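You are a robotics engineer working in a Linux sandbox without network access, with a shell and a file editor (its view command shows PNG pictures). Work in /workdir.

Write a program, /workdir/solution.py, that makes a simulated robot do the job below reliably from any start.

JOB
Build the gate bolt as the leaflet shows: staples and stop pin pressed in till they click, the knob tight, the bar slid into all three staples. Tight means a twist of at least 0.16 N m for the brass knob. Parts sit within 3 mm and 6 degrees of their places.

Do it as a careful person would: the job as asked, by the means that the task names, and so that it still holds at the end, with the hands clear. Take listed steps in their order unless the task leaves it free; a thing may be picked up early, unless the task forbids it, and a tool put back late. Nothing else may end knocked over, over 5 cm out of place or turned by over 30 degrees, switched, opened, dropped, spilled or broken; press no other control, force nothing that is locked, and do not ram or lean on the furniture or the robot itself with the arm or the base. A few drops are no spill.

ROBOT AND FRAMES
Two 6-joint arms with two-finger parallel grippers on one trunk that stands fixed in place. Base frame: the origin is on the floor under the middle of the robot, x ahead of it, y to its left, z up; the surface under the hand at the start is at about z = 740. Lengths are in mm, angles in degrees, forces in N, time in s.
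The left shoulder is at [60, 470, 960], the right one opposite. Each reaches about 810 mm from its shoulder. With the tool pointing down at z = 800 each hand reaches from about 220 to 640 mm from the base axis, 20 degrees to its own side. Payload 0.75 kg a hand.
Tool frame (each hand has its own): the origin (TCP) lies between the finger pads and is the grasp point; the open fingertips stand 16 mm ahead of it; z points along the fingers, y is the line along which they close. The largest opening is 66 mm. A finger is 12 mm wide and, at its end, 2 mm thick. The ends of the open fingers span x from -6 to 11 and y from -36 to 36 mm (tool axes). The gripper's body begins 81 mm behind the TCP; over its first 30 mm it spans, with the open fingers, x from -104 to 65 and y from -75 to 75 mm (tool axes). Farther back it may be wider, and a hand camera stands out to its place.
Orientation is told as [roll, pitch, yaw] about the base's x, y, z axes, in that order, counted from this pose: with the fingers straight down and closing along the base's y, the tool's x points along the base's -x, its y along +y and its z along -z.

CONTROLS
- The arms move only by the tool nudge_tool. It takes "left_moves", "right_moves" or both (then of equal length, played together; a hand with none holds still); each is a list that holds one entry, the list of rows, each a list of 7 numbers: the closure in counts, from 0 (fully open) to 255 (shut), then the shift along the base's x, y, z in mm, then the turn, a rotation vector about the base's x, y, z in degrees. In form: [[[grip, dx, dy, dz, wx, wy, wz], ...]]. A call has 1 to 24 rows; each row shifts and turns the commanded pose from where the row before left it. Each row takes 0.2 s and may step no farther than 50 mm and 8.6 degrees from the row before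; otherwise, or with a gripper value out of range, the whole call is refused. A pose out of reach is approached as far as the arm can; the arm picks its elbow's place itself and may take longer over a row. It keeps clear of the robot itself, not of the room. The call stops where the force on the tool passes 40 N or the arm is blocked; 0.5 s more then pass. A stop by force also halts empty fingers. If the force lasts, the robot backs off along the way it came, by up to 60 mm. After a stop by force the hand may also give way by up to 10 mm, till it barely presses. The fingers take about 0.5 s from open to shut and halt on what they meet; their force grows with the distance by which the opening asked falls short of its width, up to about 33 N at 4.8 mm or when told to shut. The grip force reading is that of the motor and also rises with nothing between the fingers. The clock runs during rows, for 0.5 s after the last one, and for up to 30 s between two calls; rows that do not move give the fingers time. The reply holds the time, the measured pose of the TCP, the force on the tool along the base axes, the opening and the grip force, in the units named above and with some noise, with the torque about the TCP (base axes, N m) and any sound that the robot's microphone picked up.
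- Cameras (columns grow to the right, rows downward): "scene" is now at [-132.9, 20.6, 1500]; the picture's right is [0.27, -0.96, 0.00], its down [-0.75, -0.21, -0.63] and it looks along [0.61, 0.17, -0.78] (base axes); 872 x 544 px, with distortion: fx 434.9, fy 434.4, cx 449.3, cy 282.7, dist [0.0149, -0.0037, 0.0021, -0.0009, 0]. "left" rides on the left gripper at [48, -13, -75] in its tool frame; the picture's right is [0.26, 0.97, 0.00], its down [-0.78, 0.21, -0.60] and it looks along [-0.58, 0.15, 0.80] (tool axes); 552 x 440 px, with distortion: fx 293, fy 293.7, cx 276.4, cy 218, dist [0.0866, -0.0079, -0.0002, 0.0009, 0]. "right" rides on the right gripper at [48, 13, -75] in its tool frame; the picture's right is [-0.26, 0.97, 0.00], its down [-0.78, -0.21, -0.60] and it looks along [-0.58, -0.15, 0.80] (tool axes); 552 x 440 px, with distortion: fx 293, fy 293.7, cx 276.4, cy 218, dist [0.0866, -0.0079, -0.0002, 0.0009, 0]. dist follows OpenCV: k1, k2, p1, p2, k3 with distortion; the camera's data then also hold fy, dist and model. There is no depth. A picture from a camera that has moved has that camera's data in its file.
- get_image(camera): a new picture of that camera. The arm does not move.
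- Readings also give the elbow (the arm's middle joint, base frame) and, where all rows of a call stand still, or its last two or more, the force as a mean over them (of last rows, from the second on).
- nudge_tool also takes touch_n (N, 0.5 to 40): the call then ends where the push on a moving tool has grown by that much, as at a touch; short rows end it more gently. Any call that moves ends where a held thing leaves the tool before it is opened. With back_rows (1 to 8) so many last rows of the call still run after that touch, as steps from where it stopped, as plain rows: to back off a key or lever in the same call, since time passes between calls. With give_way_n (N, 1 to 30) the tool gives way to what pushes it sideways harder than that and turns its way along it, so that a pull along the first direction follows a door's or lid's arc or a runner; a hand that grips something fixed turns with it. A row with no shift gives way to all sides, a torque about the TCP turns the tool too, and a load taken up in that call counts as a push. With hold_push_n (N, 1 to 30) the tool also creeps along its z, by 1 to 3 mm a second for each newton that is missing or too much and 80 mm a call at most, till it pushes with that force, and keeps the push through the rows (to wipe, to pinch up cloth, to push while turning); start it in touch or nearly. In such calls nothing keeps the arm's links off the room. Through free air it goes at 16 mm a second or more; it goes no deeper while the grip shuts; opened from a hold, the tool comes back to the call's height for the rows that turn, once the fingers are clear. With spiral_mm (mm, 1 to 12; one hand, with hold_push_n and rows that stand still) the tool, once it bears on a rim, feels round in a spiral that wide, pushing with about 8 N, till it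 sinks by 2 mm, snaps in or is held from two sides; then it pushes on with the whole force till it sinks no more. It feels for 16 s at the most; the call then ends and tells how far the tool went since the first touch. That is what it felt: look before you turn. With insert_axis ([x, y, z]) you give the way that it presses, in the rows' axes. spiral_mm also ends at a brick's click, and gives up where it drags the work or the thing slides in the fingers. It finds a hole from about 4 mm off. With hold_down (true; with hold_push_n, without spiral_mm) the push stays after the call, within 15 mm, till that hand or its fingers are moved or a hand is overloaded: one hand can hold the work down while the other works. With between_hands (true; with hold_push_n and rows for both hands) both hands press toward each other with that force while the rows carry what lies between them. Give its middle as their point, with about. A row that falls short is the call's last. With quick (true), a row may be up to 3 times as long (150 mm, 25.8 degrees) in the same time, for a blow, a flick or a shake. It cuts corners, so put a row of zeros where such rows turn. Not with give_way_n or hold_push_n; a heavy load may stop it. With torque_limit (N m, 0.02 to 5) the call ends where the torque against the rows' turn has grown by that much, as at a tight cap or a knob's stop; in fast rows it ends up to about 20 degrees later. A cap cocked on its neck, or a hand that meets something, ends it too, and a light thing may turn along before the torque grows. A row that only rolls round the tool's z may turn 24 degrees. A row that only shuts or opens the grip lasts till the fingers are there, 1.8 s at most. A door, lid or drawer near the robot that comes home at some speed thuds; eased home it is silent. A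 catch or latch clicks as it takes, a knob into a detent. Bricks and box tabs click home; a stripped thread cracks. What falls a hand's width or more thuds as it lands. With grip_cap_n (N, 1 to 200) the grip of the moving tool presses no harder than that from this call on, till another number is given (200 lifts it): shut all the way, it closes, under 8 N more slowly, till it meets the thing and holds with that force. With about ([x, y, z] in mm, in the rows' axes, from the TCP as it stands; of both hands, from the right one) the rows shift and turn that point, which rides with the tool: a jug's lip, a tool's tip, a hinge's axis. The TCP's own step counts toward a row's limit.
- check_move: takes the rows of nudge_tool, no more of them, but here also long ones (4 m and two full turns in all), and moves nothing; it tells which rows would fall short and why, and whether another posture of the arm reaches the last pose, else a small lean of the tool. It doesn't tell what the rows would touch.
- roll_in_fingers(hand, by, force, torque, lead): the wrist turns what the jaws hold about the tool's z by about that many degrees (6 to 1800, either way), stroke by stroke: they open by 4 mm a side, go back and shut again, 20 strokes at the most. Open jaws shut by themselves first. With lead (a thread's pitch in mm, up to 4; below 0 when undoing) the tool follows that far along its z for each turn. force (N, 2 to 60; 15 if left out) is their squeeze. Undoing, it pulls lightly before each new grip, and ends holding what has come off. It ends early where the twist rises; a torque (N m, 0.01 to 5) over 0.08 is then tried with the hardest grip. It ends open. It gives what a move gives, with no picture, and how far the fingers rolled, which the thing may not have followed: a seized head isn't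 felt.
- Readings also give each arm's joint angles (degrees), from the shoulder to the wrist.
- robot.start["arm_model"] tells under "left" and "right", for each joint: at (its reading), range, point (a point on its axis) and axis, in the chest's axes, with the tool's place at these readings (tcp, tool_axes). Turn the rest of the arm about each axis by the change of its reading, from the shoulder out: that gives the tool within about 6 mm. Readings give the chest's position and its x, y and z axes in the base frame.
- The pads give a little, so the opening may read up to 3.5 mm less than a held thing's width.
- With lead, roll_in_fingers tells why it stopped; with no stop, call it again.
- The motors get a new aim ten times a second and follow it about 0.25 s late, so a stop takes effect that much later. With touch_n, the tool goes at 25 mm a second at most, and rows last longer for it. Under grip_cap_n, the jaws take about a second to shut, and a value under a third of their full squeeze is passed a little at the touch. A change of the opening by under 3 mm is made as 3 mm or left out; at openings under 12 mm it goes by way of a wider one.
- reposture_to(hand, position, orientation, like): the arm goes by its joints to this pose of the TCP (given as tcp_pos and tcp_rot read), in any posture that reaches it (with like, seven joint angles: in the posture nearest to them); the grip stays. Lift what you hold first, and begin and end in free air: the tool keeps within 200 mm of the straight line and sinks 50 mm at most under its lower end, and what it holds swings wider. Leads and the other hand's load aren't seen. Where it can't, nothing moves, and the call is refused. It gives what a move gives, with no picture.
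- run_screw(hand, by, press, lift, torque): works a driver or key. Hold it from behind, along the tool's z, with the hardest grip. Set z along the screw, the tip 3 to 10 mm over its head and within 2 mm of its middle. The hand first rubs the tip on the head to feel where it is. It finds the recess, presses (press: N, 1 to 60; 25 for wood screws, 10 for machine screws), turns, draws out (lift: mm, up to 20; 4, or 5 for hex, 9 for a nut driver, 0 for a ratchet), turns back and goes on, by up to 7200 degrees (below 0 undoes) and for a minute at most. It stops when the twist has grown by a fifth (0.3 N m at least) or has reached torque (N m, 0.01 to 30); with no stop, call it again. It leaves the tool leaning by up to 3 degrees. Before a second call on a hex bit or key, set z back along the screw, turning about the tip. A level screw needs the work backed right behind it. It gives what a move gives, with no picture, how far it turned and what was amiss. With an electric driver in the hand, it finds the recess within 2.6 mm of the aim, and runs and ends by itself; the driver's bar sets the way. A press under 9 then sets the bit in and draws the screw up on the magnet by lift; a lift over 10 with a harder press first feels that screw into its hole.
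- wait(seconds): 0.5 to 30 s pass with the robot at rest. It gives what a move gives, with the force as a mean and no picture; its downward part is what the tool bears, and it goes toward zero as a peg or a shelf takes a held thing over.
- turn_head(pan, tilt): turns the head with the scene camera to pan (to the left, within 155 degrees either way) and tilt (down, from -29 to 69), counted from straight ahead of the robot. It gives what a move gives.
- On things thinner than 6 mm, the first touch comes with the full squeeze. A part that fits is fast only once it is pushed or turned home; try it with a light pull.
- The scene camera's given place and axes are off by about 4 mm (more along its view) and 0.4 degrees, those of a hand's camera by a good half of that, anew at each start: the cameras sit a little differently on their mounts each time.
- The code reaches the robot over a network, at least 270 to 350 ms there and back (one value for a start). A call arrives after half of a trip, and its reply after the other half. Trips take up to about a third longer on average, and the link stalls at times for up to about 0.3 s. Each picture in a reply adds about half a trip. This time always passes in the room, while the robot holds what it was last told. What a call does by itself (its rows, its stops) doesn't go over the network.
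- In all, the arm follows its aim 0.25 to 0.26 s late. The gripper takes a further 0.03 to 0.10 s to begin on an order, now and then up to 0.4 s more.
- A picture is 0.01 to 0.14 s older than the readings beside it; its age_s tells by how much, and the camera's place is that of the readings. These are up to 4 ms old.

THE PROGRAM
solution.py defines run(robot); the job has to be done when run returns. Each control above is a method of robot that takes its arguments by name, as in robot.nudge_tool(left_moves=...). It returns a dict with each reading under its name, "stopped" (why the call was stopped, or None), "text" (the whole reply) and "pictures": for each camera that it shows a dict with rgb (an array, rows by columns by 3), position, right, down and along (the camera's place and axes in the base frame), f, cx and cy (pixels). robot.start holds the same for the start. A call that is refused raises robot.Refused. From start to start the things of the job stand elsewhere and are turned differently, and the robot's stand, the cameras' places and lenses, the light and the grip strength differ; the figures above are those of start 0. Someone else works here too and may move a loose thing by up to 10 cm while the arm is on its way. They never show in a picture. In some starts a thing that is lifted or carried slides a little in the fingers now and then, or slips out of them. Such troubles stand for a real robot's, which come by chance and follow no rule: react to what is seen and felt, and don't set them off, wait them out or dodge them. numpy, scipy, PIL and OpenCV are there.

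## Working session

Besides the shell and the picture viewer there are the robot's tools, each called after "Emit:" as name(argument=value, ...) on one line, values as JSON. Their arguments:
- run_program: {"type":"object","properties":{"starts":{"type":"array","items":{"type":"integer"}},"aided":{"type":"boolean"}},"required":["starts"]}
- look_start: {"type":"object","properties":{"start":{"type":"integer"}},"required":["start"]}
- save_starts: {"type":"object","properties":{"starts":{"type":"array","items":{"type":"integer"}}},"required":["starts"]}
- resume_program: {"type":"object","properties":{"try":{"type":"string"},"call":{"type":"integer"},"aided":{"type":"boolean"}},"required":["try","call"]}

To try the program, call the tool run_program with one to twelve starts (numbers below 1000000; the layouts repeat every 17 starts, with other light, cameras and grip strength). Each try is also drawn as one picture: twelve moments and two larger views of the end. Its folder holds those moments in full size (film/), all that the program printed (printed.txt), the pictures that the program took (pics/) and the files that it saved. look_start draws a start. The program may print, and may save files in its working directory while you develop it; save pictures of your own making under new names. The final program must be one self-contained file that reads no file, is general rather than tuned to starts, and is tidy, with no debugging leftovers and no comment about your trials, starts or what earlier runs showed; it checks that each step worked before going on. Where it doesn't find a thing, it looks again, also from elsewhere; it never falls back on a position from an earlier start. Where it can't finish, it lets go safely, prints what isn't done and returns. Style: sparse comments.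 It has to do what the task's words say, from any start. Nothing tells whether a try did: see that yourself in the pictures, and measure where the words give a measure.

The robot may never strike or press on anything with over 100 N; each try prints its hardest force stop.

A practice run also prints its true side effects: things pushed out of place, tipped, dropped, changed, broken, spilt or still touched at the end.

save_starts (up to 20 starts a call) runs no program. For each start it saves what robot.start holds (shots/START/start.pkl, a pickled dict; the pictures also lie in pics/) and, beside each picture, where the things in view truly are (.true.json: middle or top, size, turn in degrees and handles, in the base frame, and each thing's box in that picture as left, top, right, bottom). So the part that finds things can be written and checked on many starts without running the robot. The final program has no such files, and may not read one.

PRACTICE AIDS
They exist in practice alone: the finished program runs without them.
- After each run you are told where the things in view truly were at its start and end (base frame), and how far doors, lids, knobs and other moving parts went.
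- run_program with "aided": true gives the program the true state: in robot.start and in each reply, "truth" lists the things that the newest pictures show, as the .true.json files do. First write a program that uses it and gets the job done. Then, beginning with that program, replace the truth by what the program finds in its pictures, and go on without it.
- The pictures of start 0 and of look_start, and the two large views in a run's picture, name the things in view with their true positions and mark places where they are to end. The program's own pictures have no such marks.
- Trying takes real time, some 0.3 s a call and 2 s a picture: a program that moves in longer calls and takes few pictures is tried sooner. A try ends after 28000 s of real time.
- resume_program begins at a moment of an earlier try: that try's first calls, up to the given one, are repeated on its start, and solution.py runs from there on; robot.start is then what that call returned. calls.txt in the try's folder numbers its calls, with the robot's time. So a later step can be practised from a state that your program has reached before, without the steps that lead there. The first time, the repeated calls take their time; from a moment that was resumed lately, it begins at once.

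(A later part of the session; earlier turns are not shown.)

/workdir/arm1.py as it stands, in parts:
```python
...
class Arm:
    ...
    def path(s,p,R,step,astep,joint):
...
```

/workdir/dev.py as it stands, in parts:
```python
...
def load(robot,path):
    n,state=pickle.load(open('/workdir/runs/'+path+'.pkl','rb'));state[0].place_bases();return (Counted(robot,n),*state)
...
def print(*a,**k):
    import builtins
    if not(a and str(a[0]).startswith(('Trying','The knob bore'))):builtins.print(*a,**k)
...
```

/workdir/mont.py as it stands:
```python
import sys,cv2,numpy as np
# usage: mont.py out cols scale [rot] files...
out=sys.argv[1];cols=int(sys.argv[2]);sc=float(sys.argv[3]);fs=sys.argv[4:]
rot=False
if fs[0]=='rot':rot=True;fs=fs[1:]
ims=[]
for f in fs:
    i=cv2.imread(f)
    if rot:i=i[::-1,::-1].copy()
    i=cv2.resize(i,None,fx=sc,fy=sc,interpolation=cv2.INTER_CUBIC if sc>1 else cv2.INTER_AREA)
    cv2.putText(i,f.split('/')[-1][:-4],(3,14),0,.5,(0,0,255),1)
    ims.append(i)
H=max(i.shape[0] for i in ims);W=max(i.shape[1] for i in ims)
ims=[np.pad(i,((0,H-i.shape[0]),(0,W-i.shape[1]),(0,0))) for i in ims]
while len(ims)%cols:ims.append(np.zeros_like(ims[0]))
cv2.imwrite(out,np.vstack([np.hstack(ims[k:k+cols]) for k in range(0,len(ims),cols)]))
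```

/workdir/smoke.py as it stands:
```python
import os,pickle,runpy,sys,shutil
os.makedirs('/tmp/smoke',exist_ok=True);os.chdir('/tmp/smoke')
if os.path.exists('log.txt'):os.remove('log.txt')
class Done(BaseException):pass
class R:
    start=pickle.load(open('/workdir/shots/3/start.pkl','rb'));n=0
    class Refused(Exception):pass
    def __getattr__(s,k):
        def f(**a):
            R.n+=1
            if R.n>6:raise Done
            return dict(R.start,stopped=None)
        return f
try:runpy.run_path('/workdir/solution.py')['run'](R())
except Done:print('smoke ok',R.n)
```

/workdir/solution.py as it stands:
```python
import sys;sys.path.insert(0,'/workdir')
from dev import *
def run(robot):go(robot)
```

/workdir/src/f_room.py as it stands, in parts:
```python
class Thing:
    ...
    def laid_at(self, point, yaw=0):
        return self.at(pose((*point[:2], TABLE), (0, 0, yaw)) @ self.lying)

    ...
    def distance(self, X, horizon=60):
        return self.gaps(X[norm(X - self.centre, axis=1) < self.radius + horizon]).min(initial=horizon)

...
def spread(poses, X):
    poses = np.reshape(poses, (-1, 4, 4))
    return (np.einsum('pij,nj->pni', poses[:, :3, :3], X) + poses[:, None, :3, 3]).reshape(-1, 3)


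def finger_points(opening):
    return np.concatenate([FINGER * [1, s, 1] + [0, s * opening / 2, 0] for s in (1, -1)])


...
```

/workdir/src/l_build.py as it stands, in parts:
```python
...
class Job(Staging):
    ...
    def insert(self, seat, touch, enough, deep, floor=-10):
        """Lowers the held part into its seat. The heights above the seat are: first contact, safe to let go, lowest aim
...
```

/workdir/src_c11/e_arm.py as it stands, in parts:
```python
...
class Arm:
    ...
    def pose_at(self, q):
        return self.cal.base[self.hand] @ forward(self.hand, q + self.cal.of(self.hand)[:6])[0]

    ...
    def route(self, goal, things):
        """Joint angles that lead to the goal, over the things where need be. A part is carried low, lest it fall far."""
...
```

Emit:
run_program(starts=[138,139,140,141,142,143,144,145,146,147,148,149])

```text
start 138: the program ran to its end; ended at 2241 s after 988 calls; force stops 0; side effects: none; picture: runs/059_start138/film.png
truly, at the start (base frame, mm): oak show board middle [556.0, -43.0, 758.0], turned -104.0 degrees; back plate middle [608.0, 263.0, 742.0], turned -127.0 degrees; keeper plate middle [461.0, 340.0, 756.0], turned 52.0 degrees; slide bar middle [367.0, 10.0, 746.0], turned -49.0 degrees; guide staple middle [619.0, -275.0, 747.0], turned 34.0 degrees; guide staple middle [373.0, -108.0, 747.0], turned -127.0 degrees; guide staple middle [302.0, -325.0, 747.0], turned 12.0 degrees; brass knob middle [316.0, -144.0, 753.0], turned 93.0 degrees; stop pin middle [576.0, -272.0, 748.0], turned -49.0 degrees; plate rest middle [381.0, 267.0, 747.0], turned -105.0 degrees; staple rack middle [370.0, -280.0, 752.0], turned -90.0 degrees
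truly, at the end (base frame, mm): oak show board middle [529.0, 253.0, 758.0], turned -100.0 degrees; back plate middle [531.0, 262.0, 770.0], turned 80.0 degrees; keeper plate middle [512.0, 152.0, 770.0], turned 80.0 degrees; slide bar middle [525.0, 233.0, 779.0], turned -100.0 degrees; guide staple middle [511.0, 152.0, 774.0], turned 80.0 degrees; guide staple middle [538.0, 307.0, 774.0], turned 80.0 degrees; guide staple middle [523.0, 218.0, 774.0], turned 80.0 degrees; brass knob middle [528.0, 250.0, 797.0], turned 54.0 degrees; stop pin middle [550.0, 376.0, 771.0], turned 47.0 degrees; staple rack middle [370.0, -280.0, 752.0], turned -90.0 degrees; plate rest middle [381.0, 267.0, 747.0], turned -105.0 degrees
BUILT

start 139: the program ran to its end; ended at 2393 s after 1023 calls; force stops 0; side effects: none; picture: runs/059_start139/film.png
truly, at the start (base frame, mm): oak show board middle [587.0, 124.0, 758.0], turned -87.0 degrees; back plate middle [360.0, 586.0, 755.0], turned 135.0 degrees; keeper plate middle [626.0, 371.0, 742.0], turned -104.0 degrees; slide bar middle [358.0, 379.0, 760.0], turned -25.0 degrees; guide staple middle [445.0, 164.0, 747.0], turned -145.0 degrees; guide staple middle [305.0, -180.0, 747.0], turned -6.0 degrees; guide staple middle [409.0, 81.0, 747.0], turned -5.0 degrees; brass knob middle [304.0, 4.0, 753.0], turned -123.0 degrees; stop pin middle [403.0, -235.0, 748.0], turned -90.0 degrees; staple rack middle [370.0, -80.0, 752.0], turned -90.0 degrees; plate rest middle [373.0, 467.0, 747.0], turned -87.0 degrees
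truly, at the end (base frame, mm): oak show board middle [532.0, 257.0, 758.0], turned -86.0 degrees; back plate middle [531.0, 267.0, 770.0], turned -86.0 degrees; keeper plate middle [539.0, 155.0, 770.0], turned 94.0 degrees; slide bar middle [533.0, 236.0, 779.0], turned -86.0 degrees; guide staple middle [528.0, 312.0, 774.0], turned 94.0 degrees; guide staple middle [539.0, 155.0, 774.0], turned 93.0 degrees; guide staple middle [534.0, 222.0, 774.0], turned -86.0 degrees; brass knob middle [532.0, 254.0, 797.0], turned 82.0 degrees; stop pin middle [523.0, 382.0, 771.0], turned 97.0 degrees; plate rest middle [373.0, 467.0, 747.0], turned -87.0 degrees
BUILT

start 140: the program ran to its end; ended at 2173 s after 949 calls; force stops 0; side effects: none; picture: runs/059_start140/film.png
truly, at the start (base frame, mm): oak show board middle [515.0, 62.0, 758.0], turned -95.0 degrees; back plate middle [339.0, 459.0, 756.0], turned -156.0 degrees; keeper plate middle [289.0, 118.0, 742.0], turned 73.0 degrees; slide bar middle [501.0, 345.0, 746.0], turned -80.0 degrees; guide staple middle [536.0, -141.0, 747.0], turned 136.0 degrees; guide staple middle [362.0, 112.0, 747.0], turned -90.0 degrees; guide staple middle [447.0, -230.0, 747.0], turned 41.0 degrees; brass knob middle [269.0, -255.0, 753.0], turned -89.0 degrees; stop pin middle [271.0, 17.0, 748.0], turned 2.0 degrees; staple rack middle [320.0, -180.0, 752.0], turned -90.0 degrees; plate rest middle [345.0, 370.0, 747.0], turned -90.0 degrees; leaflet middle [724.0, 25.0, 873.0], turned -89.0 degrees
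truly, at the end (base frame, mm): oak show board middle [489.0, 131.0, 758.0], turned -109.0 degrees; back plate middle [492.0, 140.0, 770.0], turned 71.0 degrees; keeper plate middle [456.0, 34.0, 770.0], turned 71.0 degrees; slide bar middle [482.0, 110.0, 779.0], turned -109.0 degrees; guide staple middle [478.0, 98.0, 774.0], turned 71.0 degrees; guide staple middle [507.0, 183.0, 774.0], turned 71.0 degrees; guide staple middle [456.0, 34.0, 774.0], turned 71.0 degrees; brass knob middle [488.0, 127.0, 797.0], turned -92.0 degrees; stop pin middle [530.0, 249.0, 771.0], turned 104.0 degrees; plate rest middle [345.0, 370.0, 747.0], turned -90.0 degrees; staple rack middle [320.0, -180.0, 752.0], turned -90.0 degrees
BUILT

start 141: the program ran to its end; ended at 2367 s after 1039 calls; force stops 0; side effects: none; picture: runs/059_start141/film.png
truly, at the start (base frame, mm): oak show board middle [561.0, 76.0, 758.0], turned -93.0 degrees; back plate middle [429.0, 516.0, 756.0], turned -12.0 degrees; keeper plate middle [331.0, 182.0, 742.0], turned -77.0 degrees; slide bar middle [439.0, 348.0, 756.0], turned 97.0 degrees; guide staple middle [328.0, 82.0, 747.0], turned 113.0 degrees; guide staple middle [445.0, 92.0, 747.0], turned 44.0 degrees; guide staple middle [552.0, -176.0, 747.0], turned -156.0 degrees; brass knob middle [304.0, -191.0, 753.0], turned -82.0 degrees; stop pin middle [435.0, -180.0, 748.0], turned 162.0 degrees; staple rack middle [370.0, -180.0, 752.0], turned -90.0 degrees; plate rest middle [432.0, 418.0, 747.0], turned -83.0 degrees
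truly, at the end (base frame, mm): oak show board middle [499.0, 162.0, 758.0], turned -129.0 degrees; back plate middle [506.0, 169.0, 770.0], turned 51.0 degrees; keeper plate middle [435.0, 83.0, 770.0], turned -129.0 degrees; slide bar middle [486.0, 147.0, 779.0], turned -129.0 degrees; guide staple middle [534.0, 204.0, 774.0], turned -129.0 degrees; guide staple middle [477.0, 135.0, 774.0], turned -129.0 degrees; guide staple middle [434.0, 83.0, 774.0], turned -129.0 degrees; brass knob middle [498.0, 161.0, 797.0], turned 85.0 degrees; stop pin middle [578.0, 258.0, 771.0], turned 85.0 degrees; plate rest middle [435.0, 418.0, 747.0], turned -83.0 degrees; staple rack middle [370.0, -180.0, 752.0], turned -90.0 degrees
BUILT

start 142: the program ran to its end; ended at 2429 s after 1062 calls; force stops 0; side effects: none; picture: runs/059_start142/film.png
truly, at the start (base frame, mm): oak show board middle [547.0, -26.0, 758.0], turned 81.0 degrees; back plate middle [443.0, 372.0, 756.0], turned -45.0 degrees; keeper plate middle [417.0, 17.0, 742.0], turned 99.0 degrees; slide bar middle [365.0, 220.0, 746.0], turned 155.0 degrees; guide staple middle [312.0, 82.0, 747.0], turned -98.0 degrees; guide staple middle [386.0, 115.0, 747.0], turned -127.0 degrees; guide staple middle [414.0, -51.0, 747.0], turned -103.0 degrees; brass knob middle [305.0, 46.0, 753.0], turned -88.0 degrees; stop pin middle [353.0, -128.0, 748.0], turned 142.0 degrees; staple rack middle [307.0, -128.0, 752.0], turned -90.0 degrees; plate rest middle [478.0, 377.0, 747.0], turned -65.0 degrees
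truly, at the end (base frame, mm): oak show board middle [460.0, 156.0, 758.0], turned 11.0 degrees; back plate middle [450.0, 153.0, 770.0], turned -169.0 degrees; keeper plate middle [560.0, 175.0, 770.0], turned 11.0 degrees; slide bar middle [479.0, 159.0, 779.0], turned 11.0 degrees; guide staple middle [494.0, 162.0, 774.0], turned -168.0 degrees; guide staple middle [560.0, 175.0, 774.0], turned -169.0 degrees; guide staple middle [406.0, 145.0, 774.0], turned -169.0 degrees; brass knob middle [461.0, 156.0, 797.0], turned 3.0 degrees; stop pin middle [337.0, 132.0, 771.0], turned 105.0 degrees; plate rest middle [477.0, 377.0, 747.0], turned -65.0 degrees
BUILT

start 143: the program ran to its end; ended at 3716 s after 1344 calls; force stops 0; side effects: stop pin on the floor; picture: runs/059_start143/film.png
truly, at the start (base frame, mm): oak show board middle [542.0, -3.0, 758.0], turned -87.0 degrees; back plate middle [515.0, 388.0, 751.0], turned 169.0 degrees; keeper plate middle [430.0, 550.0, 742.0], turned 31.0 degrees; slide bar middle [353.0, 125.0, 746.0], turned 97.0 degrees; guide staple middle [470.0, -386.0, 747.0], turned 83.0 degrees; guide staple middle [302.0, -293.0, 747.0], turned 7.0 degrees; guide staple middle [552.0, -262.0, 747.0], turned 4.0 degrees; brass knob middle [330.0, -43.0, 753.0], turned -73.0 degrees; stop pin middle [325.0, -161.0, 748.0], turned -38.0 degrees; staple rack middle [370.0, -180.0, 752.0], turned -90.0 degrees; plate rest middle [402.0, 354.0, 747.0], turned -99.0 degrees
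truly, at the end (base frame, mm): oak show board middle [471.0, 5.0, 758.0], turned -96.0 degrees; back plate middle [515.0, 388.0, 751.0], turned 169.0 degrees; keeper plate middle [430.0, 550.0, 742.0], turned 31.0 degrees; slide bar middle [353.0, 125.0, 746.0], turned 97.0 degrees; guide staple middle [470.0, -386.0, 747.0], turned 83.0 degrees; guide staple middle [302.0, -293.0, 747.0], turned 7.0 degrees; guide staple middle [552.0, -262.0, 747.0], turned 4.0 degrees; brass knob middle [360.0, -3.0, 754.0], turned -154.0 degrees; plate rest middle [402.0, 354.0, 747.0], turned -99.0 degrees; staple rack middle [361.0, -181.0, 752.0], turned -87.0 degrees
GAVE UP find the parts it went wrong too often

start 144: the program ran to its end; ended at 2085 s after 911 calls; force stops 0; side effects: none; picture: runs/059_start144/film.png
truly, at the start (base frame, mm): oak show board middle [529.0, 125.0, 758.0], turned 155.0 degrees; back plate middle [476.0, 468.0, 751.0], turned -167.0 degrees; keeper plate middle [467.0, 346.0, 752.0], turned 116.0 degrees; slide bar middle [299.0, 296.0, 746.0], turned -82.0 degrees; guide staple middle [310.0, 105.0, 747.0], turned -126.0 degrees; guide staple middle [533.0, -219.0, 747.0], turned 143.0 degrees; guide staple middle [523.0, -126.0, 747.0], turned 77.0 degrees; brass knob middle [321.0, -362.0, 753.0], turned -5.0 degrees; stop pin middle [504.0, -25.0, 748.0], turned 86.0 degrees; staple rack middle [370.0, -180.0, 752.0], turned -90.0 degrees; plate rest middle [380.0, 389.0, 747.0], turned -81.0 degrees
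truly, at the end (base frame, mm): oak show board middle [448.0, 182.0, 758.0], turned -138.0 degrees; back plate middle [456.0, 189.0, 770.0], turned -138.0 degrees; keeper plate middle [372.0, 114.0, 770.0], turned -138.0 degrees; slide bar middle [433.0, 169.0, 779.0], turned -139.0 degrees; guide staple middle [489.0, 219.0, 774.0], turned -139.0 degrees; guide staple middle [372.0, 115.0, 774.0], turned 42.0 degrees; guide staple middle [422.0, 159.0, 774.0], turned -138.0 degrees; brass knob middle [447.0, 181.0, 797.0], turned 17.0 degrees; stop pin middle [542.0, 265.0, 771.0], turned 62.0 degrees; plate rest middle [380.0, 389.0, 747.0], turned -81.0 degrees; staple rack middle [370.0, -180.0, 752.0], turned -90.0 degrees
BUILT

start 145: the program ran to its end; ended at 2146 s after 924 calls; force stops 0; side effects: none; picture: runs/059_start145/film.png
truly, at the start (base frame, mm): oak show board middle [546.0, 180.0, 758.0], turned -101.0 degrees; back plate middle [515.0, 558.0, 756.0], turned 31.0 degrees; keeper plate middle [403.0, 259.0, 742.0], turned 103.0 degrees; slide bar middle [467.0, 371.0, 749.0], turned -4.0 degrees; guide staple middle [317.0, -200.0, 747.0], turned 2.0 degrees; guide staple middle [315.0, 146.0, 747.0], turned 153.0 degrees; guide staple middle [410.0, 146.0, 747.0], turned -149.0 degrees; brass knob middle [384.0, -266.0, 753.0], turned 119.0 degrees; stop pin middle [462.0, -213.0, 748.0], turned -77.0 degrees; staple rack middle [370.0, -80.0, 752.0], turned -90.0 degrees; plate rest middle [460.0, 500.0, 747.0], turned -93.0 degrees
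truly, at the end (base frame, mm): oak show board middle [503.0, 211.0, 758.0], turned -81.0 degrees; back plate middle [501.0, 221.0, 770.0], turned 99.0 degrees; keeper plate middle [519.0, 110.0, 770.0], turned 99.0 degrees; slide bar middle [506.0, 190.0, 779.0], turned -81.0 degrees; guide staple middle [519.0, 110.0, 774.0], turned 99.0 degrees; guide staple middle [494.0, 265.0, 774.0], turned 99.0 degrees; guide staple middle [509.0, 177.0, 774.0], turned 99.0 degrees; brass knob middle [504.0, 208.0, 797.0], turned 120.0 degrees; stop pin middle [483.0, 334.0, 771.0], turned 111.0 degrees; plate rest middle [460.0, 500.0, 747.0], turned -93.0 degrees
BUILT

start 146: the program ran to its end; ended at 1961 s after 881 calls; force stops 0; side effects: none; picture: runs/059_start146/film.png
truly, at the start (base frame, mm): oak show board middle [525.0, 160.0, 758.0], turned -90.0 degrees; back plate middle [539.0, 494.0, 742.0], turned -62.0 degrees; keeper plate middle [308.0, 307.0, 742.0], turned -174.0 degrees; slide bar middle [330.0, 166.0, 746.0], turned -105.0 degrees; guide staple middle [643.0, 91.0, 747.0], turned 64.0 degrees; guide staple middle [496.0, -123.0, 747.0], turned 115.0 degrees; guide staple middle [412.0, 101.0, 747.0], turned 104.0 degrees; brass knob middle [526.0, -29.0, 753.0], turned -118.0 degrees; stop pin middle [347.0, -261.0, 748.0], turned -58.0 degrees; plate rest middle [395.0, 470.0, 747.0], turned -90.0 degrees; staple rack middle [370.0, -80.0, 752.0], turned -90.0 degrees; leaflet middle [819.0, 286.0, 873.0], turned -93.0 degrees
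truly, at the end (base frame, mm): oak show board middle [496.0, 193.0, 758.0], turned -86.0 degrees; back plate middle [495.0, 203.0, 770.0], turned -86.0 degrees; keeper plate middle [503.0, 91.0, 770.0], turned -86.0 degrees; slide bar middle [497.0, 173.0, 779.0], turned -87.0 degrees; guide staple middle [498.0, 158.0, 774.0], turned 94.0 degrees; guide staple middle [503.0, 91.0, 774.0], turned 94.0 degrees; guide staple middle [492.0, 248.0, 774.0], turned 93.0 degrees; brass knob middle [496.0, 191.0, 797.0], turned 79.0 degrees; stop pin middle [487.0, 318.0, 771.0], turned 66.0 degrees; plate rest middle [395.0, 470.0, 747.0], turned -90.0 degrees
BUILT

start 147: the program ran to its end; ended at 2151 s after 911 calls; force stops 0; side effects: none; picture: runs/059_start147/film.png
truly, at the start (base frame, mm): oak show board middle [499.0, 173.0, 758.0], turned -175.0 degrees; back plate middle [313.0, 386.0, 756.0], turned 90.0 degrees; keeper plate middle [575.0, 420.0, 742.0], turned 122.0 degrees; slide bar middle [544.0, 294.0, 746.0], turned -12.0 degrees; guide staple middle [296.0, -182.0, 747.0], turned -157.0 degrees; guide staple middle [316.0, 46.0, 747.0], turned 113.0 degrees; guide staple middle [551.0, 35.0, 747.0], turned 47.0 degrees; brass knob middle [428.0, -216.0, 753.0], turned -139.0 degrees; stop pin middle [302.0, -93.0, 748.0], turned -118.0 degrees; staple rack middle [370.0, -180.0, 752.0], turned -90.0 degrees; plate rest middle [370.0, 390.0, 747.0], turned -92.0 degrees; leaflet middle [794.0, 157.0, 873.0], turned -83.0 degrees
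truly, at the end (base frame, mm): oak show board middle [422.0, 133.0, 758.0], turned -145.0 degrees; back plate middle [430.0, 139.0, 770.0], turned -144.0 degrees; keeper plate middle [339.0, 73.0, 770.0], turned -144.0 degrees; slide bar middle [405.0, 121.0, 779.0], turned -145.0 degrees; guide staple middle [339.0, 74.0, 774.0], turned 36.0 degrees; guide staple middle [467.0, 165.0, 774.0], turned -145.0 degrees; guide staple middle [393.0, 113.0, 774.0], turned -145.0 degrees; brass knob middle [420.0, 131.0, 797.0], turned 13.0 degrees; stop pin middle [524.0, 205.0, 771.0], turned 50.0 degrees; plate rest middle [370.0, 390.0, 747.0], turned -92.0 degrees; staple rack middle [370.0, -180.0, 752.0], turned -90.0 degrees
BUILT

start 148: the program ran to its end; ended at 2079 s after 881 calls; force stops 0; side effects: none; picture: runs/059_start148/film.png
truly, at the start (base frame, mm): oak show board middle [559.0, 133.0, 758.0], turned 79.0 degrees; back plate middle [410.0, 581.0, 756.0], turned -171.0 degrees; keeper plate middle [356.0, 268.0, 742.0], turned -4.0 degrees; slide bar middle [530.0, 403.0, 746.0], turned -101.0 degrees; guide staple middle [348.0, 109.0, 747.0], turned -176.0 degrees; guide staple middle [386.0, -277.0, 747.0], turned -37.0 degrees; guide staple middle [325.0, -108.0, 747.0], turned -84.0 degrees; brass knob middle [302.0, -51.0, 753.0], turned 60.0 degrees; stop pin middle [450.0, -75.0, 748.0], turned 16.0 degrees; staple rack middle [370.0, -80.0, 752.0], turned -90.0 degrees; plate rest middle [358.0, 495.0, 747.0], turned -91.0 degrees
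truly, at the end (base frame, mm): oak show board middle [506.0, 240.0, 758.0], turned 62.0 degrees; back plate middle [502.0, 232.0, 770.0], turned 62.0 degrees; keeper plate middle [554.0, 331.0, 770.0], turned 62.0 degrees; slide bar middle [516.0, 259.0, 779.0], turned 62.0 degrees; guide staple middle [481.0, 192.0, 774.0], turned 62.0 degrees; guide staple middle [554.0, 331.0, 774.0], turned -117.0 degrees; guide staple middle [523.0, 271.0, 774.0], turned 62.0 degrees; brass knob middle [508.0, 243.0, 797.0], turned -128.0 degrees; stop pin middle [448.0, 130.0, 771.0], turned 177.0 degrees; plate rest middle [358.0, 495.0, 747.0], turned -91.0 degrees
BUILT

start 149: the program ran to its end; ended at 2291 s after 1028 calls; force stops 0; side effects: none; picture: runs/059_start149/film.png
truly, at the start (base frame, mm): oak show board middle [617.0, 202.0, 758.0], turned -89.0 degrees; back plate middle [420.0, 537.0, 756.0], turned -147.0 degrees; keeper plate middle [336.0, 312.0, 742.0], turned -140.0 degrees; slide bar middle [445.0, 275.0, 746.0], turned 62.0 degrees; guide staple middle [374.0, -242.0, 747.0], turned 94.0 degrees; guide staple middle [298.0, 204.0, 747.0], turned 110.0 degrees; guide staple middle [345.0, 131.0, 747.0], turned 34.0 degrees; brass knob middle [434.0, -168.0, 753.0], turned -138.0 degrees; stop pin middle [535.0, -27.0, 748.0], turned 93.0 degrees; staple rack middle [399.0, -62.0, 752.0], turned -96.0 degrees; plate rest middle [431.0, 539.0, 747.0], turned -71.0 degrees; leaflet middle [809.0, 179.0, 873.0], turned -87.0 degrees
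truly, at the end (base frame, mm): oak show board middle [523.0, 264.0, 758.0], turned -69.0 degrees; back plate middle [520.0, 273.0, 770.0], turned -69.0 degrees; keeper plate middle [561.0, 169.0, 770.0], turned -69.0 degrees; slide bar middle [531.0, 246.0, 779.0], turned -69.0 degrees; guide staple middle [560.0, 169.0, 774.0], turned 111.0 degrees; guide staple middle [504.0, 315.0, 774.0], turned 110.0 degrees; guide staple middle [536.0, 231.0, 774.0], turned 111.0 degrees; brass knob middle [524.0, 262.0, 797.0], turned 127.0 degrees; stop pin middle [478.0, 380.0, 771.0], turned 100.0 degrees; plate rest middle [432.0, 539.0, 747.0], turned -71.0 degrees
BUILT
```

```bash
cd /workdir; W=140 ./L 059_start143 'send|travel|open_to|let_go' | grep -v 'fit\[[25]\]' | head -64
```

```text
##### find_the_board 0 t 0.0 real 0 cpu 1
=== ck find_the_board 0
  6-6 sight_mark View board[547 8 759] => True 
      fit[16]x4 s=0.95 n=199 d= [-1.9 -3.2 3.9 -3.1 2.5 3.1]
      *** 8 ['heard: thud'] None
  9-9 sight_mark View board[547 8 759] => False cpu1.6
      fit[16]x20 s=0.07 n=217 d= [ 8.1 4. 12.5 3.6 -2.7 -3.7]
  11-11 sight_mark View board[547 8 759] => False 
      fit[16]x20 s=0.11 n=186 d= [ -0.9 11.7 -6.2 -6.4 -11.5 3.9]
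  13-13 sight_mark View board[547 8 759] => False 
      fit[16]x20 s=0.07 n=205 d= [-8.1 11. -3.2 0.8 -0.1 6.5]
4-13 calibrate left 6 => !! the left camera does not see the board as expected cpu6.1
TROUBLE 13 find_the_board the left camera does not see the board as expected
13 > recover
13-15 recover 
  21-21 sight_mark View board[479 16 759] => True 
      fit[16]x4 s=0.93 n=225 d= [-5.6 7.5 6.7 -2.8 2.8 -3.7]
  24-24 sight_mark View board[480 16 759] => True 
      fit[16]x1 s=0.87 n=192 d= [ 3.3 -3.2 1.2 -0.5 -0.3 -0.8]
  26-26 sight_mark View board[481 14 759] => True 
      fit[16]x1 s=0.93 n=249 d= [-0.9 0.3 0.1 0.2 0.7 -0.1]
  29-29 sight_mark View board[481 15 759] => True 
      fit[16]x1 s=0.92 n=249 d= [-0. 0.5 -0. -0.2 0.2 0. ]
  31-31 sight_mark View board[481 15 759] => True 
      fit[16]x1 s=0.91 n=212 d= [ 0.6 -0.5 0.2 -0. -0.1 -0.1]
  34-34 sight_mark View board[481 15 759] => True 
      fit[16]x1 s=0.91 n=268 d= [ 0.1 0.1 -0.3 -0. 0.1 0. ]
  37-37 sight_mark View board[481 15 759] => True 
      fit[16]x1 s=0.96 n=210 d= [ 0.1 -1.4 -0.6 -0.2 -0.1 -0.1]
19-37 calibrate left 6 cpu3.4
  40-40 sight_mark View rack[ 362 -180 752] => True 
      fit[9]x4 s=0.98 n=174 d= [ 1.4 -0.7 5.1 0.1 1.5 -2.9]
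  42-42 sight_mark View board[472 6 759] => True 
      fit[16]x1 s=0.82 n=243 d= [ 1.5 -7.1 2.4 -0.1 3.2 -6. ]
  45-45 sight_mark View board[472 5 759] => True 
      fit[16]x1 s=0.88 n=285 d= [-2.4 2.5 2.6 0.6 -0.5 0.8]
  47-47 sight_mark View rack[ 360 -181 752] => True 
      fit[9]x1 s=0.95 n=162 d= [ 4.3 -1.9 -1.3 -0.1 -0.1 -0.2]
  49-49 sight_mark View rack[ 360 -182 752] => True 
      fit[9]x20 s=0.82 n=209 d= [-0.4 -0.4 -0. 0.2 -0.3 -0. ]
  53-53 sight_mark View rack[ 360 -182 752] => True 
      fit[9]x1 s=1.00 n=215 d= [0.3 0. 0.2 0. 0.2 0.1]
  56-56 sight_mark View rack[ 360 -182 752] => True 
      fit[9]x1 s=0.87 n=151 d= [0. 0.4 0.3 0.1 0.2 0.1]
  59-59 sight_mark View board[471 4 759] => True 
      fit[16]x20 s=0.76 n=222 d= [-0.3 -0.1 -0.1 -0. 0.1 0. ]
37-59 calibrate right (rack[ 360 -182 752],board[471 4 759]) 7 cpu7.8
61-61 sight_mark View board[471 4 759] => False 
    fit[16]x20 s=0.18 n=200 d= [-38.6 5.9 -1.3 8.7 -2.4 -9.6]
61-61 sight_mark View rack[ 360 -181 752] => True 
    fit[9]x1 s=0.95 n=120 d= [-2.5 0.6 2.7 -0.1 -1. 0.3]

##### find_the_parts 61 t 115.9 real 135 cpu 23
=== ck find_the_parts 61
61 > seek
  63-71 examine staple[ 304 -293 747] => staple[ 300 -293 747] cpu7.8
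      fit[9]x109 s=0.97 n=305 d= [0. 0.3 0.1 0. 0. 0.1]
  71-79 examine pin[ 530 -261 748] => staple[ 551 -263 747] cpu4.1
  81-87 examine pin[ 464 -394 748] => staple[ 468 -387 747] cpu3.2
  87-95 examine pin[ 396 -131 748] cpu10.8
      fit[16]x162 s=0.84 n=374 d= [-0.4 0.4 0.2 -0. 0. 0. ]
      fit[9]x162 s=0.82 n=319 d= [-0.2 -0.5 -0.1 -0.1 0. -0.1]
  95-104 examine pin[ 394 -109 748] cpu9.9
```

```bash
cd /workdir && W=150 ./L 059_start143 'zzzz' | sed -n 3,12p; head -12 runs/059_start143/calls.txt | cut -c1-220; ls runs/059_start143/film | head -14; ls runs/059_start143/pics | head -8
```

```text
=== ck find_the_board 0
  1-2 travel @[ 250. 480. 1050.] (robot[102 0 800]) q[ -4. -32. 120. 1. 92. -4.] t6.3 
  2-3 travel @[ 250. -480. 1050.] (robot[102 0 800]) q[ -4. -33. 121. 1. 91. -3.] t10.0 
  4-5 travel @[505.3 58.7 950.6] q[ 40. 31. 75. 13. 43. 118.] t16.9 
  6-6 sight_mark View board[547 8 759] => True 
      fit[16]x4 s=0.95 n=199 d= [-1.9 -3.2 3.9 -3.1 2.5 3.1]
      *** 8 ['heard: thud'] None
  6-8 travel @[497.7 63.4 847.4] q[ 49. 55. 45. -15. 76. -62.] t27.2 
  9-9 sight_mark View board[547 8 759] => False cpu1.6
      fit[16]x20 s=0.07 n=217 d= [ 8.1 4. 12.5 3.6 -2.7 -3.7]
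1 1.5 s turn_head
2 6.3 s nudge_tool
3 10.0 s nudge_tool
4 10.4 s get_image
5 16.9 s nudge_tool
6 17.2 s get_image
7 23.9 s nudge_tool
8 27.2 s nudge_tool
9 27.5 s get_image
10 31.9 s nudge_tool
11 32.3 s get_image
12 36.5 s nudge_tool
00_0s.png
01_108s.png
02_247s.png
03_609s.png
04_999s.png
05_1319s.png
06_1858s.png
07_2239s.png
08_2617s.png
09_3020s.png
10_3375s.png
11_3716s.png
000_left.json
000_left.png
000_right.json
000_right.png
000_scene.json
000_scene.png
005_scene.json
005_scene.png
```

```bash
cd /workdir && R=runs/059_start143; ls $R/pics | sed -n 9,24p | grep png | tr '\n' ' '; python3 mont.py v/a.png 3 0.75 $R/pics/005_scene.png $(ls $R/pics/*_scene.png | sed -n 3p) $(ls $R/pics/*_left.png | sed -n 2,3p)
```

```text
008_left.png 012_left.png 015_left.png 017_left.png 025_scene.png 028_left.png 032_left.png 035_left.png 
```

View /workdir/v/a.png

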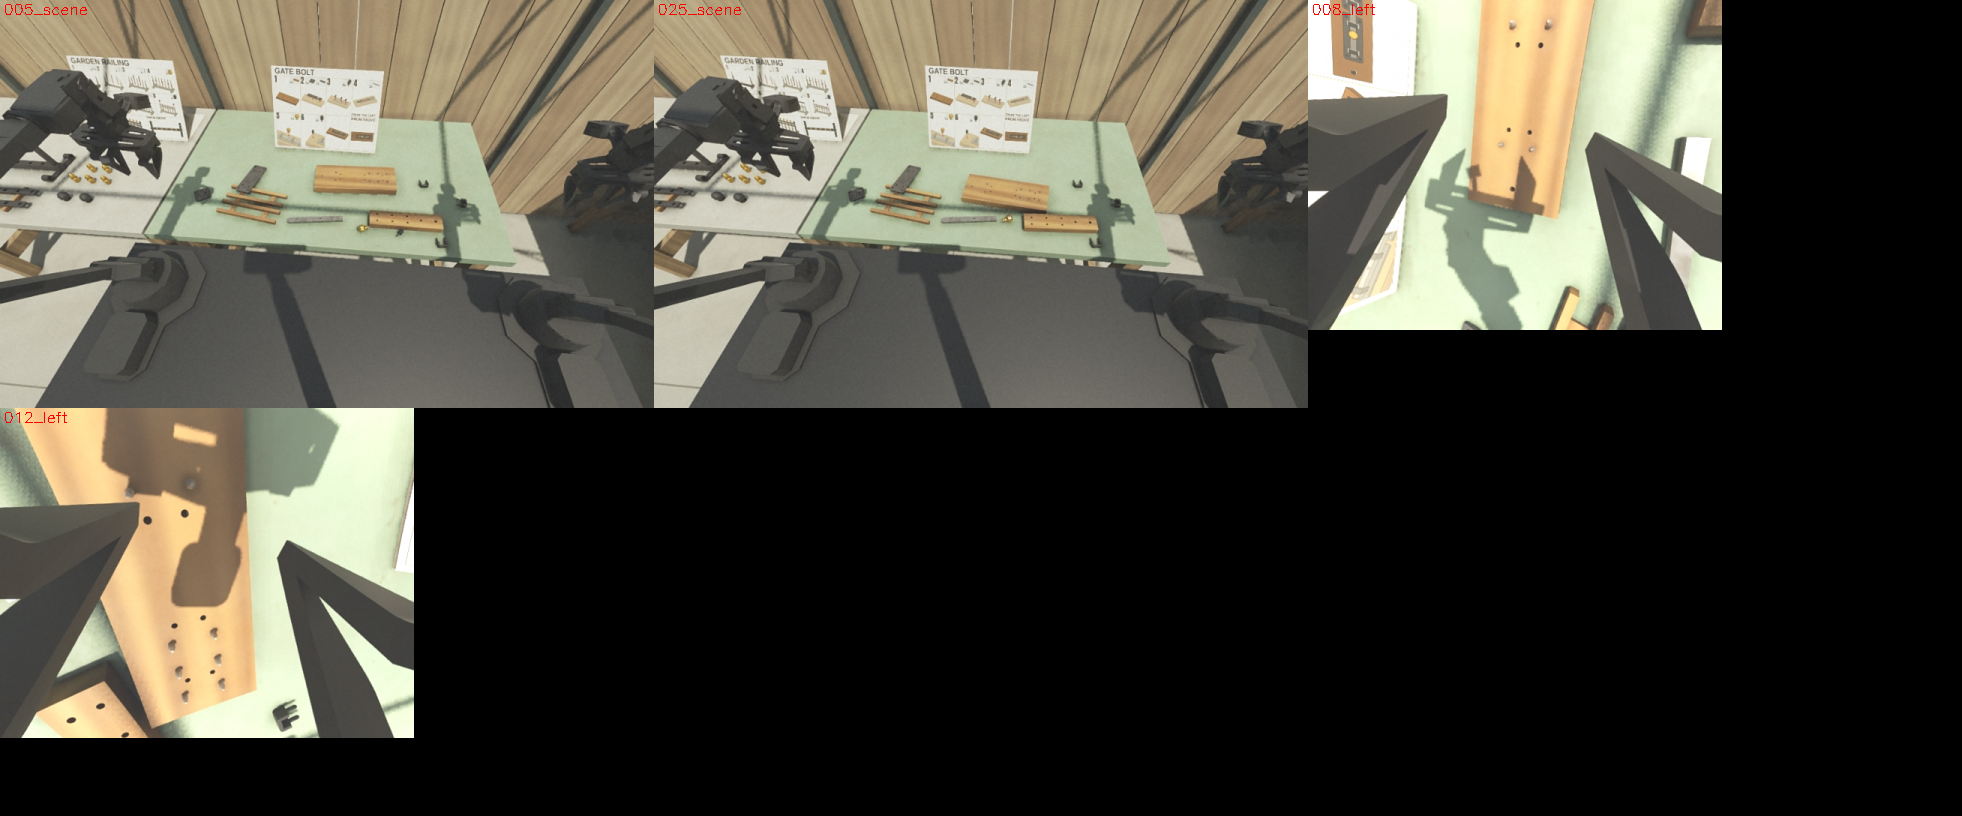

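```bash
cd /workdir && cat > /tmp/w6.py <<'E'
import sys;sys.path.insert(0,'/workdir')
from dev import *
job=pickle.load(open('runs/059_start143/ck_find_the_parts.pkl','rb'));a=job.left;a.q=np.array([40,31,75,13,43,118.]);a.opening=66;a.grip=0
B=job.board.laid_at((542,-3),-87);things=[t for t in job.things if t is not job.board]+[B]
P=[a.pose_at(q) for q in a.route(np.array([49,55,45,-15,76,-62.]),things)];X=spread(P,np.r_[BODY,finger_points(66)])
print(len(P),'lowest point of hand',X[:,2].min().round(),'gap to board',B.distance(X,200).round())
E
python3 /tmp/w6.py; for s in 138 139 140 141 142 144 145 146 147 148 149; do grep -hE 'TROUBLE|pop' runs/059_start$s/log.txt | sed "s/the \(left\|right\) arm was stopped: stopped in row [0-9]* ([a-z ]*): //; s/; the commanded.*//; s/^ */$s /" | cut -c1-100; done; grep -l 'does not see the board' runs/05[0-9]_start*/log.txt
```

```text
33 lowest point of hand 818.0 gap to board 54.0
138 TROUBLE 368 press_staple_2_in the staple has moved
139 TROUBLE 297 press_staple_2_in the staple has moved
139 TROUBLE 355 press_staple_2_in the held thing left the tool
139 TROUBLE 420 press_staple_2_in the grip on the staple failed
139 TROUBLE 530 press_staple_3_in the held thing left the tool
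140 TROUBLE 141 bring_the_board_within_reach the left camera does not see the board as expected
141 TROUBLE 163 lay_the_back_plate_on_its_pegs the held thing left the tool
141 TROUBLE 464 press_staple_3_in the held thing left the tool
142 TROUBLE 330 lay_the_back_plate_on_its_pegs the held thing left the tool
142 TROUBLE 397 lay_the_keeper_plate_on_its_pegs the held thing left the tool
142 TROUBLE 950 press_the_stop_pin_in the held thing left the tool
145 TROUBLE 15 find_the_board the left camera does not see the board as expected
146 TROUBLE 124 lay_the_back_plate_on_its_pegs the held thing left the tool
147 TROUBLE 80 bring_the_board_within_reach the staple has moved
148 TROUBLE 142 bring_the_board_within_reach the left camera does not see the board as expected
149 *** 546 ['heard: pop, pop'] None
149 TROUBLE 875 press_the_stop_pin_in the held thing left the tool
149 TROUBLE 895 press_the_stop_pin_in the pin has moved
runs/050_start52/log.txt
runs/050_start66/log.txt
runs/052_start69/log.txt
runs/052_start75/log.txt
runs/057_start122/log.txt
runs/058_start132/log.txt
runs/059_start140/log.txt
runs/059_start143/log.txt
runs/059_start145/log.txt
runs/059_start148/log.txt
```

```bash
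cd /workdir && ls && cat build.sh && wc -l src/*.py
```

```text
I
L
S
__pycache__
arm1.py
ba.py
build.sh
chk.py
crop.py
data
dev.py
final_054.py
kin.py
lib0.py
log.txt
mont.py
pics
plot.py
runs
shots
smoke.py
solution.py
src
src_c10
src_c11
src_c4
src_c5
src_c6
src_c7
src_c8
src_c9
src_old
start0
t1.pkl
t1.py
t2.pkl
t2.py
t3.pkl
t3.py
t4.py
t5.py
t8.pkl
v
vis0.py
vis1.py
#!/bin/bash
# build.sh dev | final
cd /workdir
if [ "$1" = dev ]; then printf "import sys;sys.path.insert(0,'/workdir')\nfrom dev import *\ndef run(robot):go(robot$2)\n" > solution.py
else cat src/*.py > solution.py; fi
python3 smoke.py
   157 src/a_geom.py
    72 src/b_shapes.py
   211 src/c_vision.py
    88 src/d_calib.py
   238 src/e_arm.py
   155 src/f_room.py
   139 src/h_find.py
   296 src/i_survey.py
   296 src/j_job.py
   145 src/k_board.py
   390 src/l_build.py
  2187 total
```

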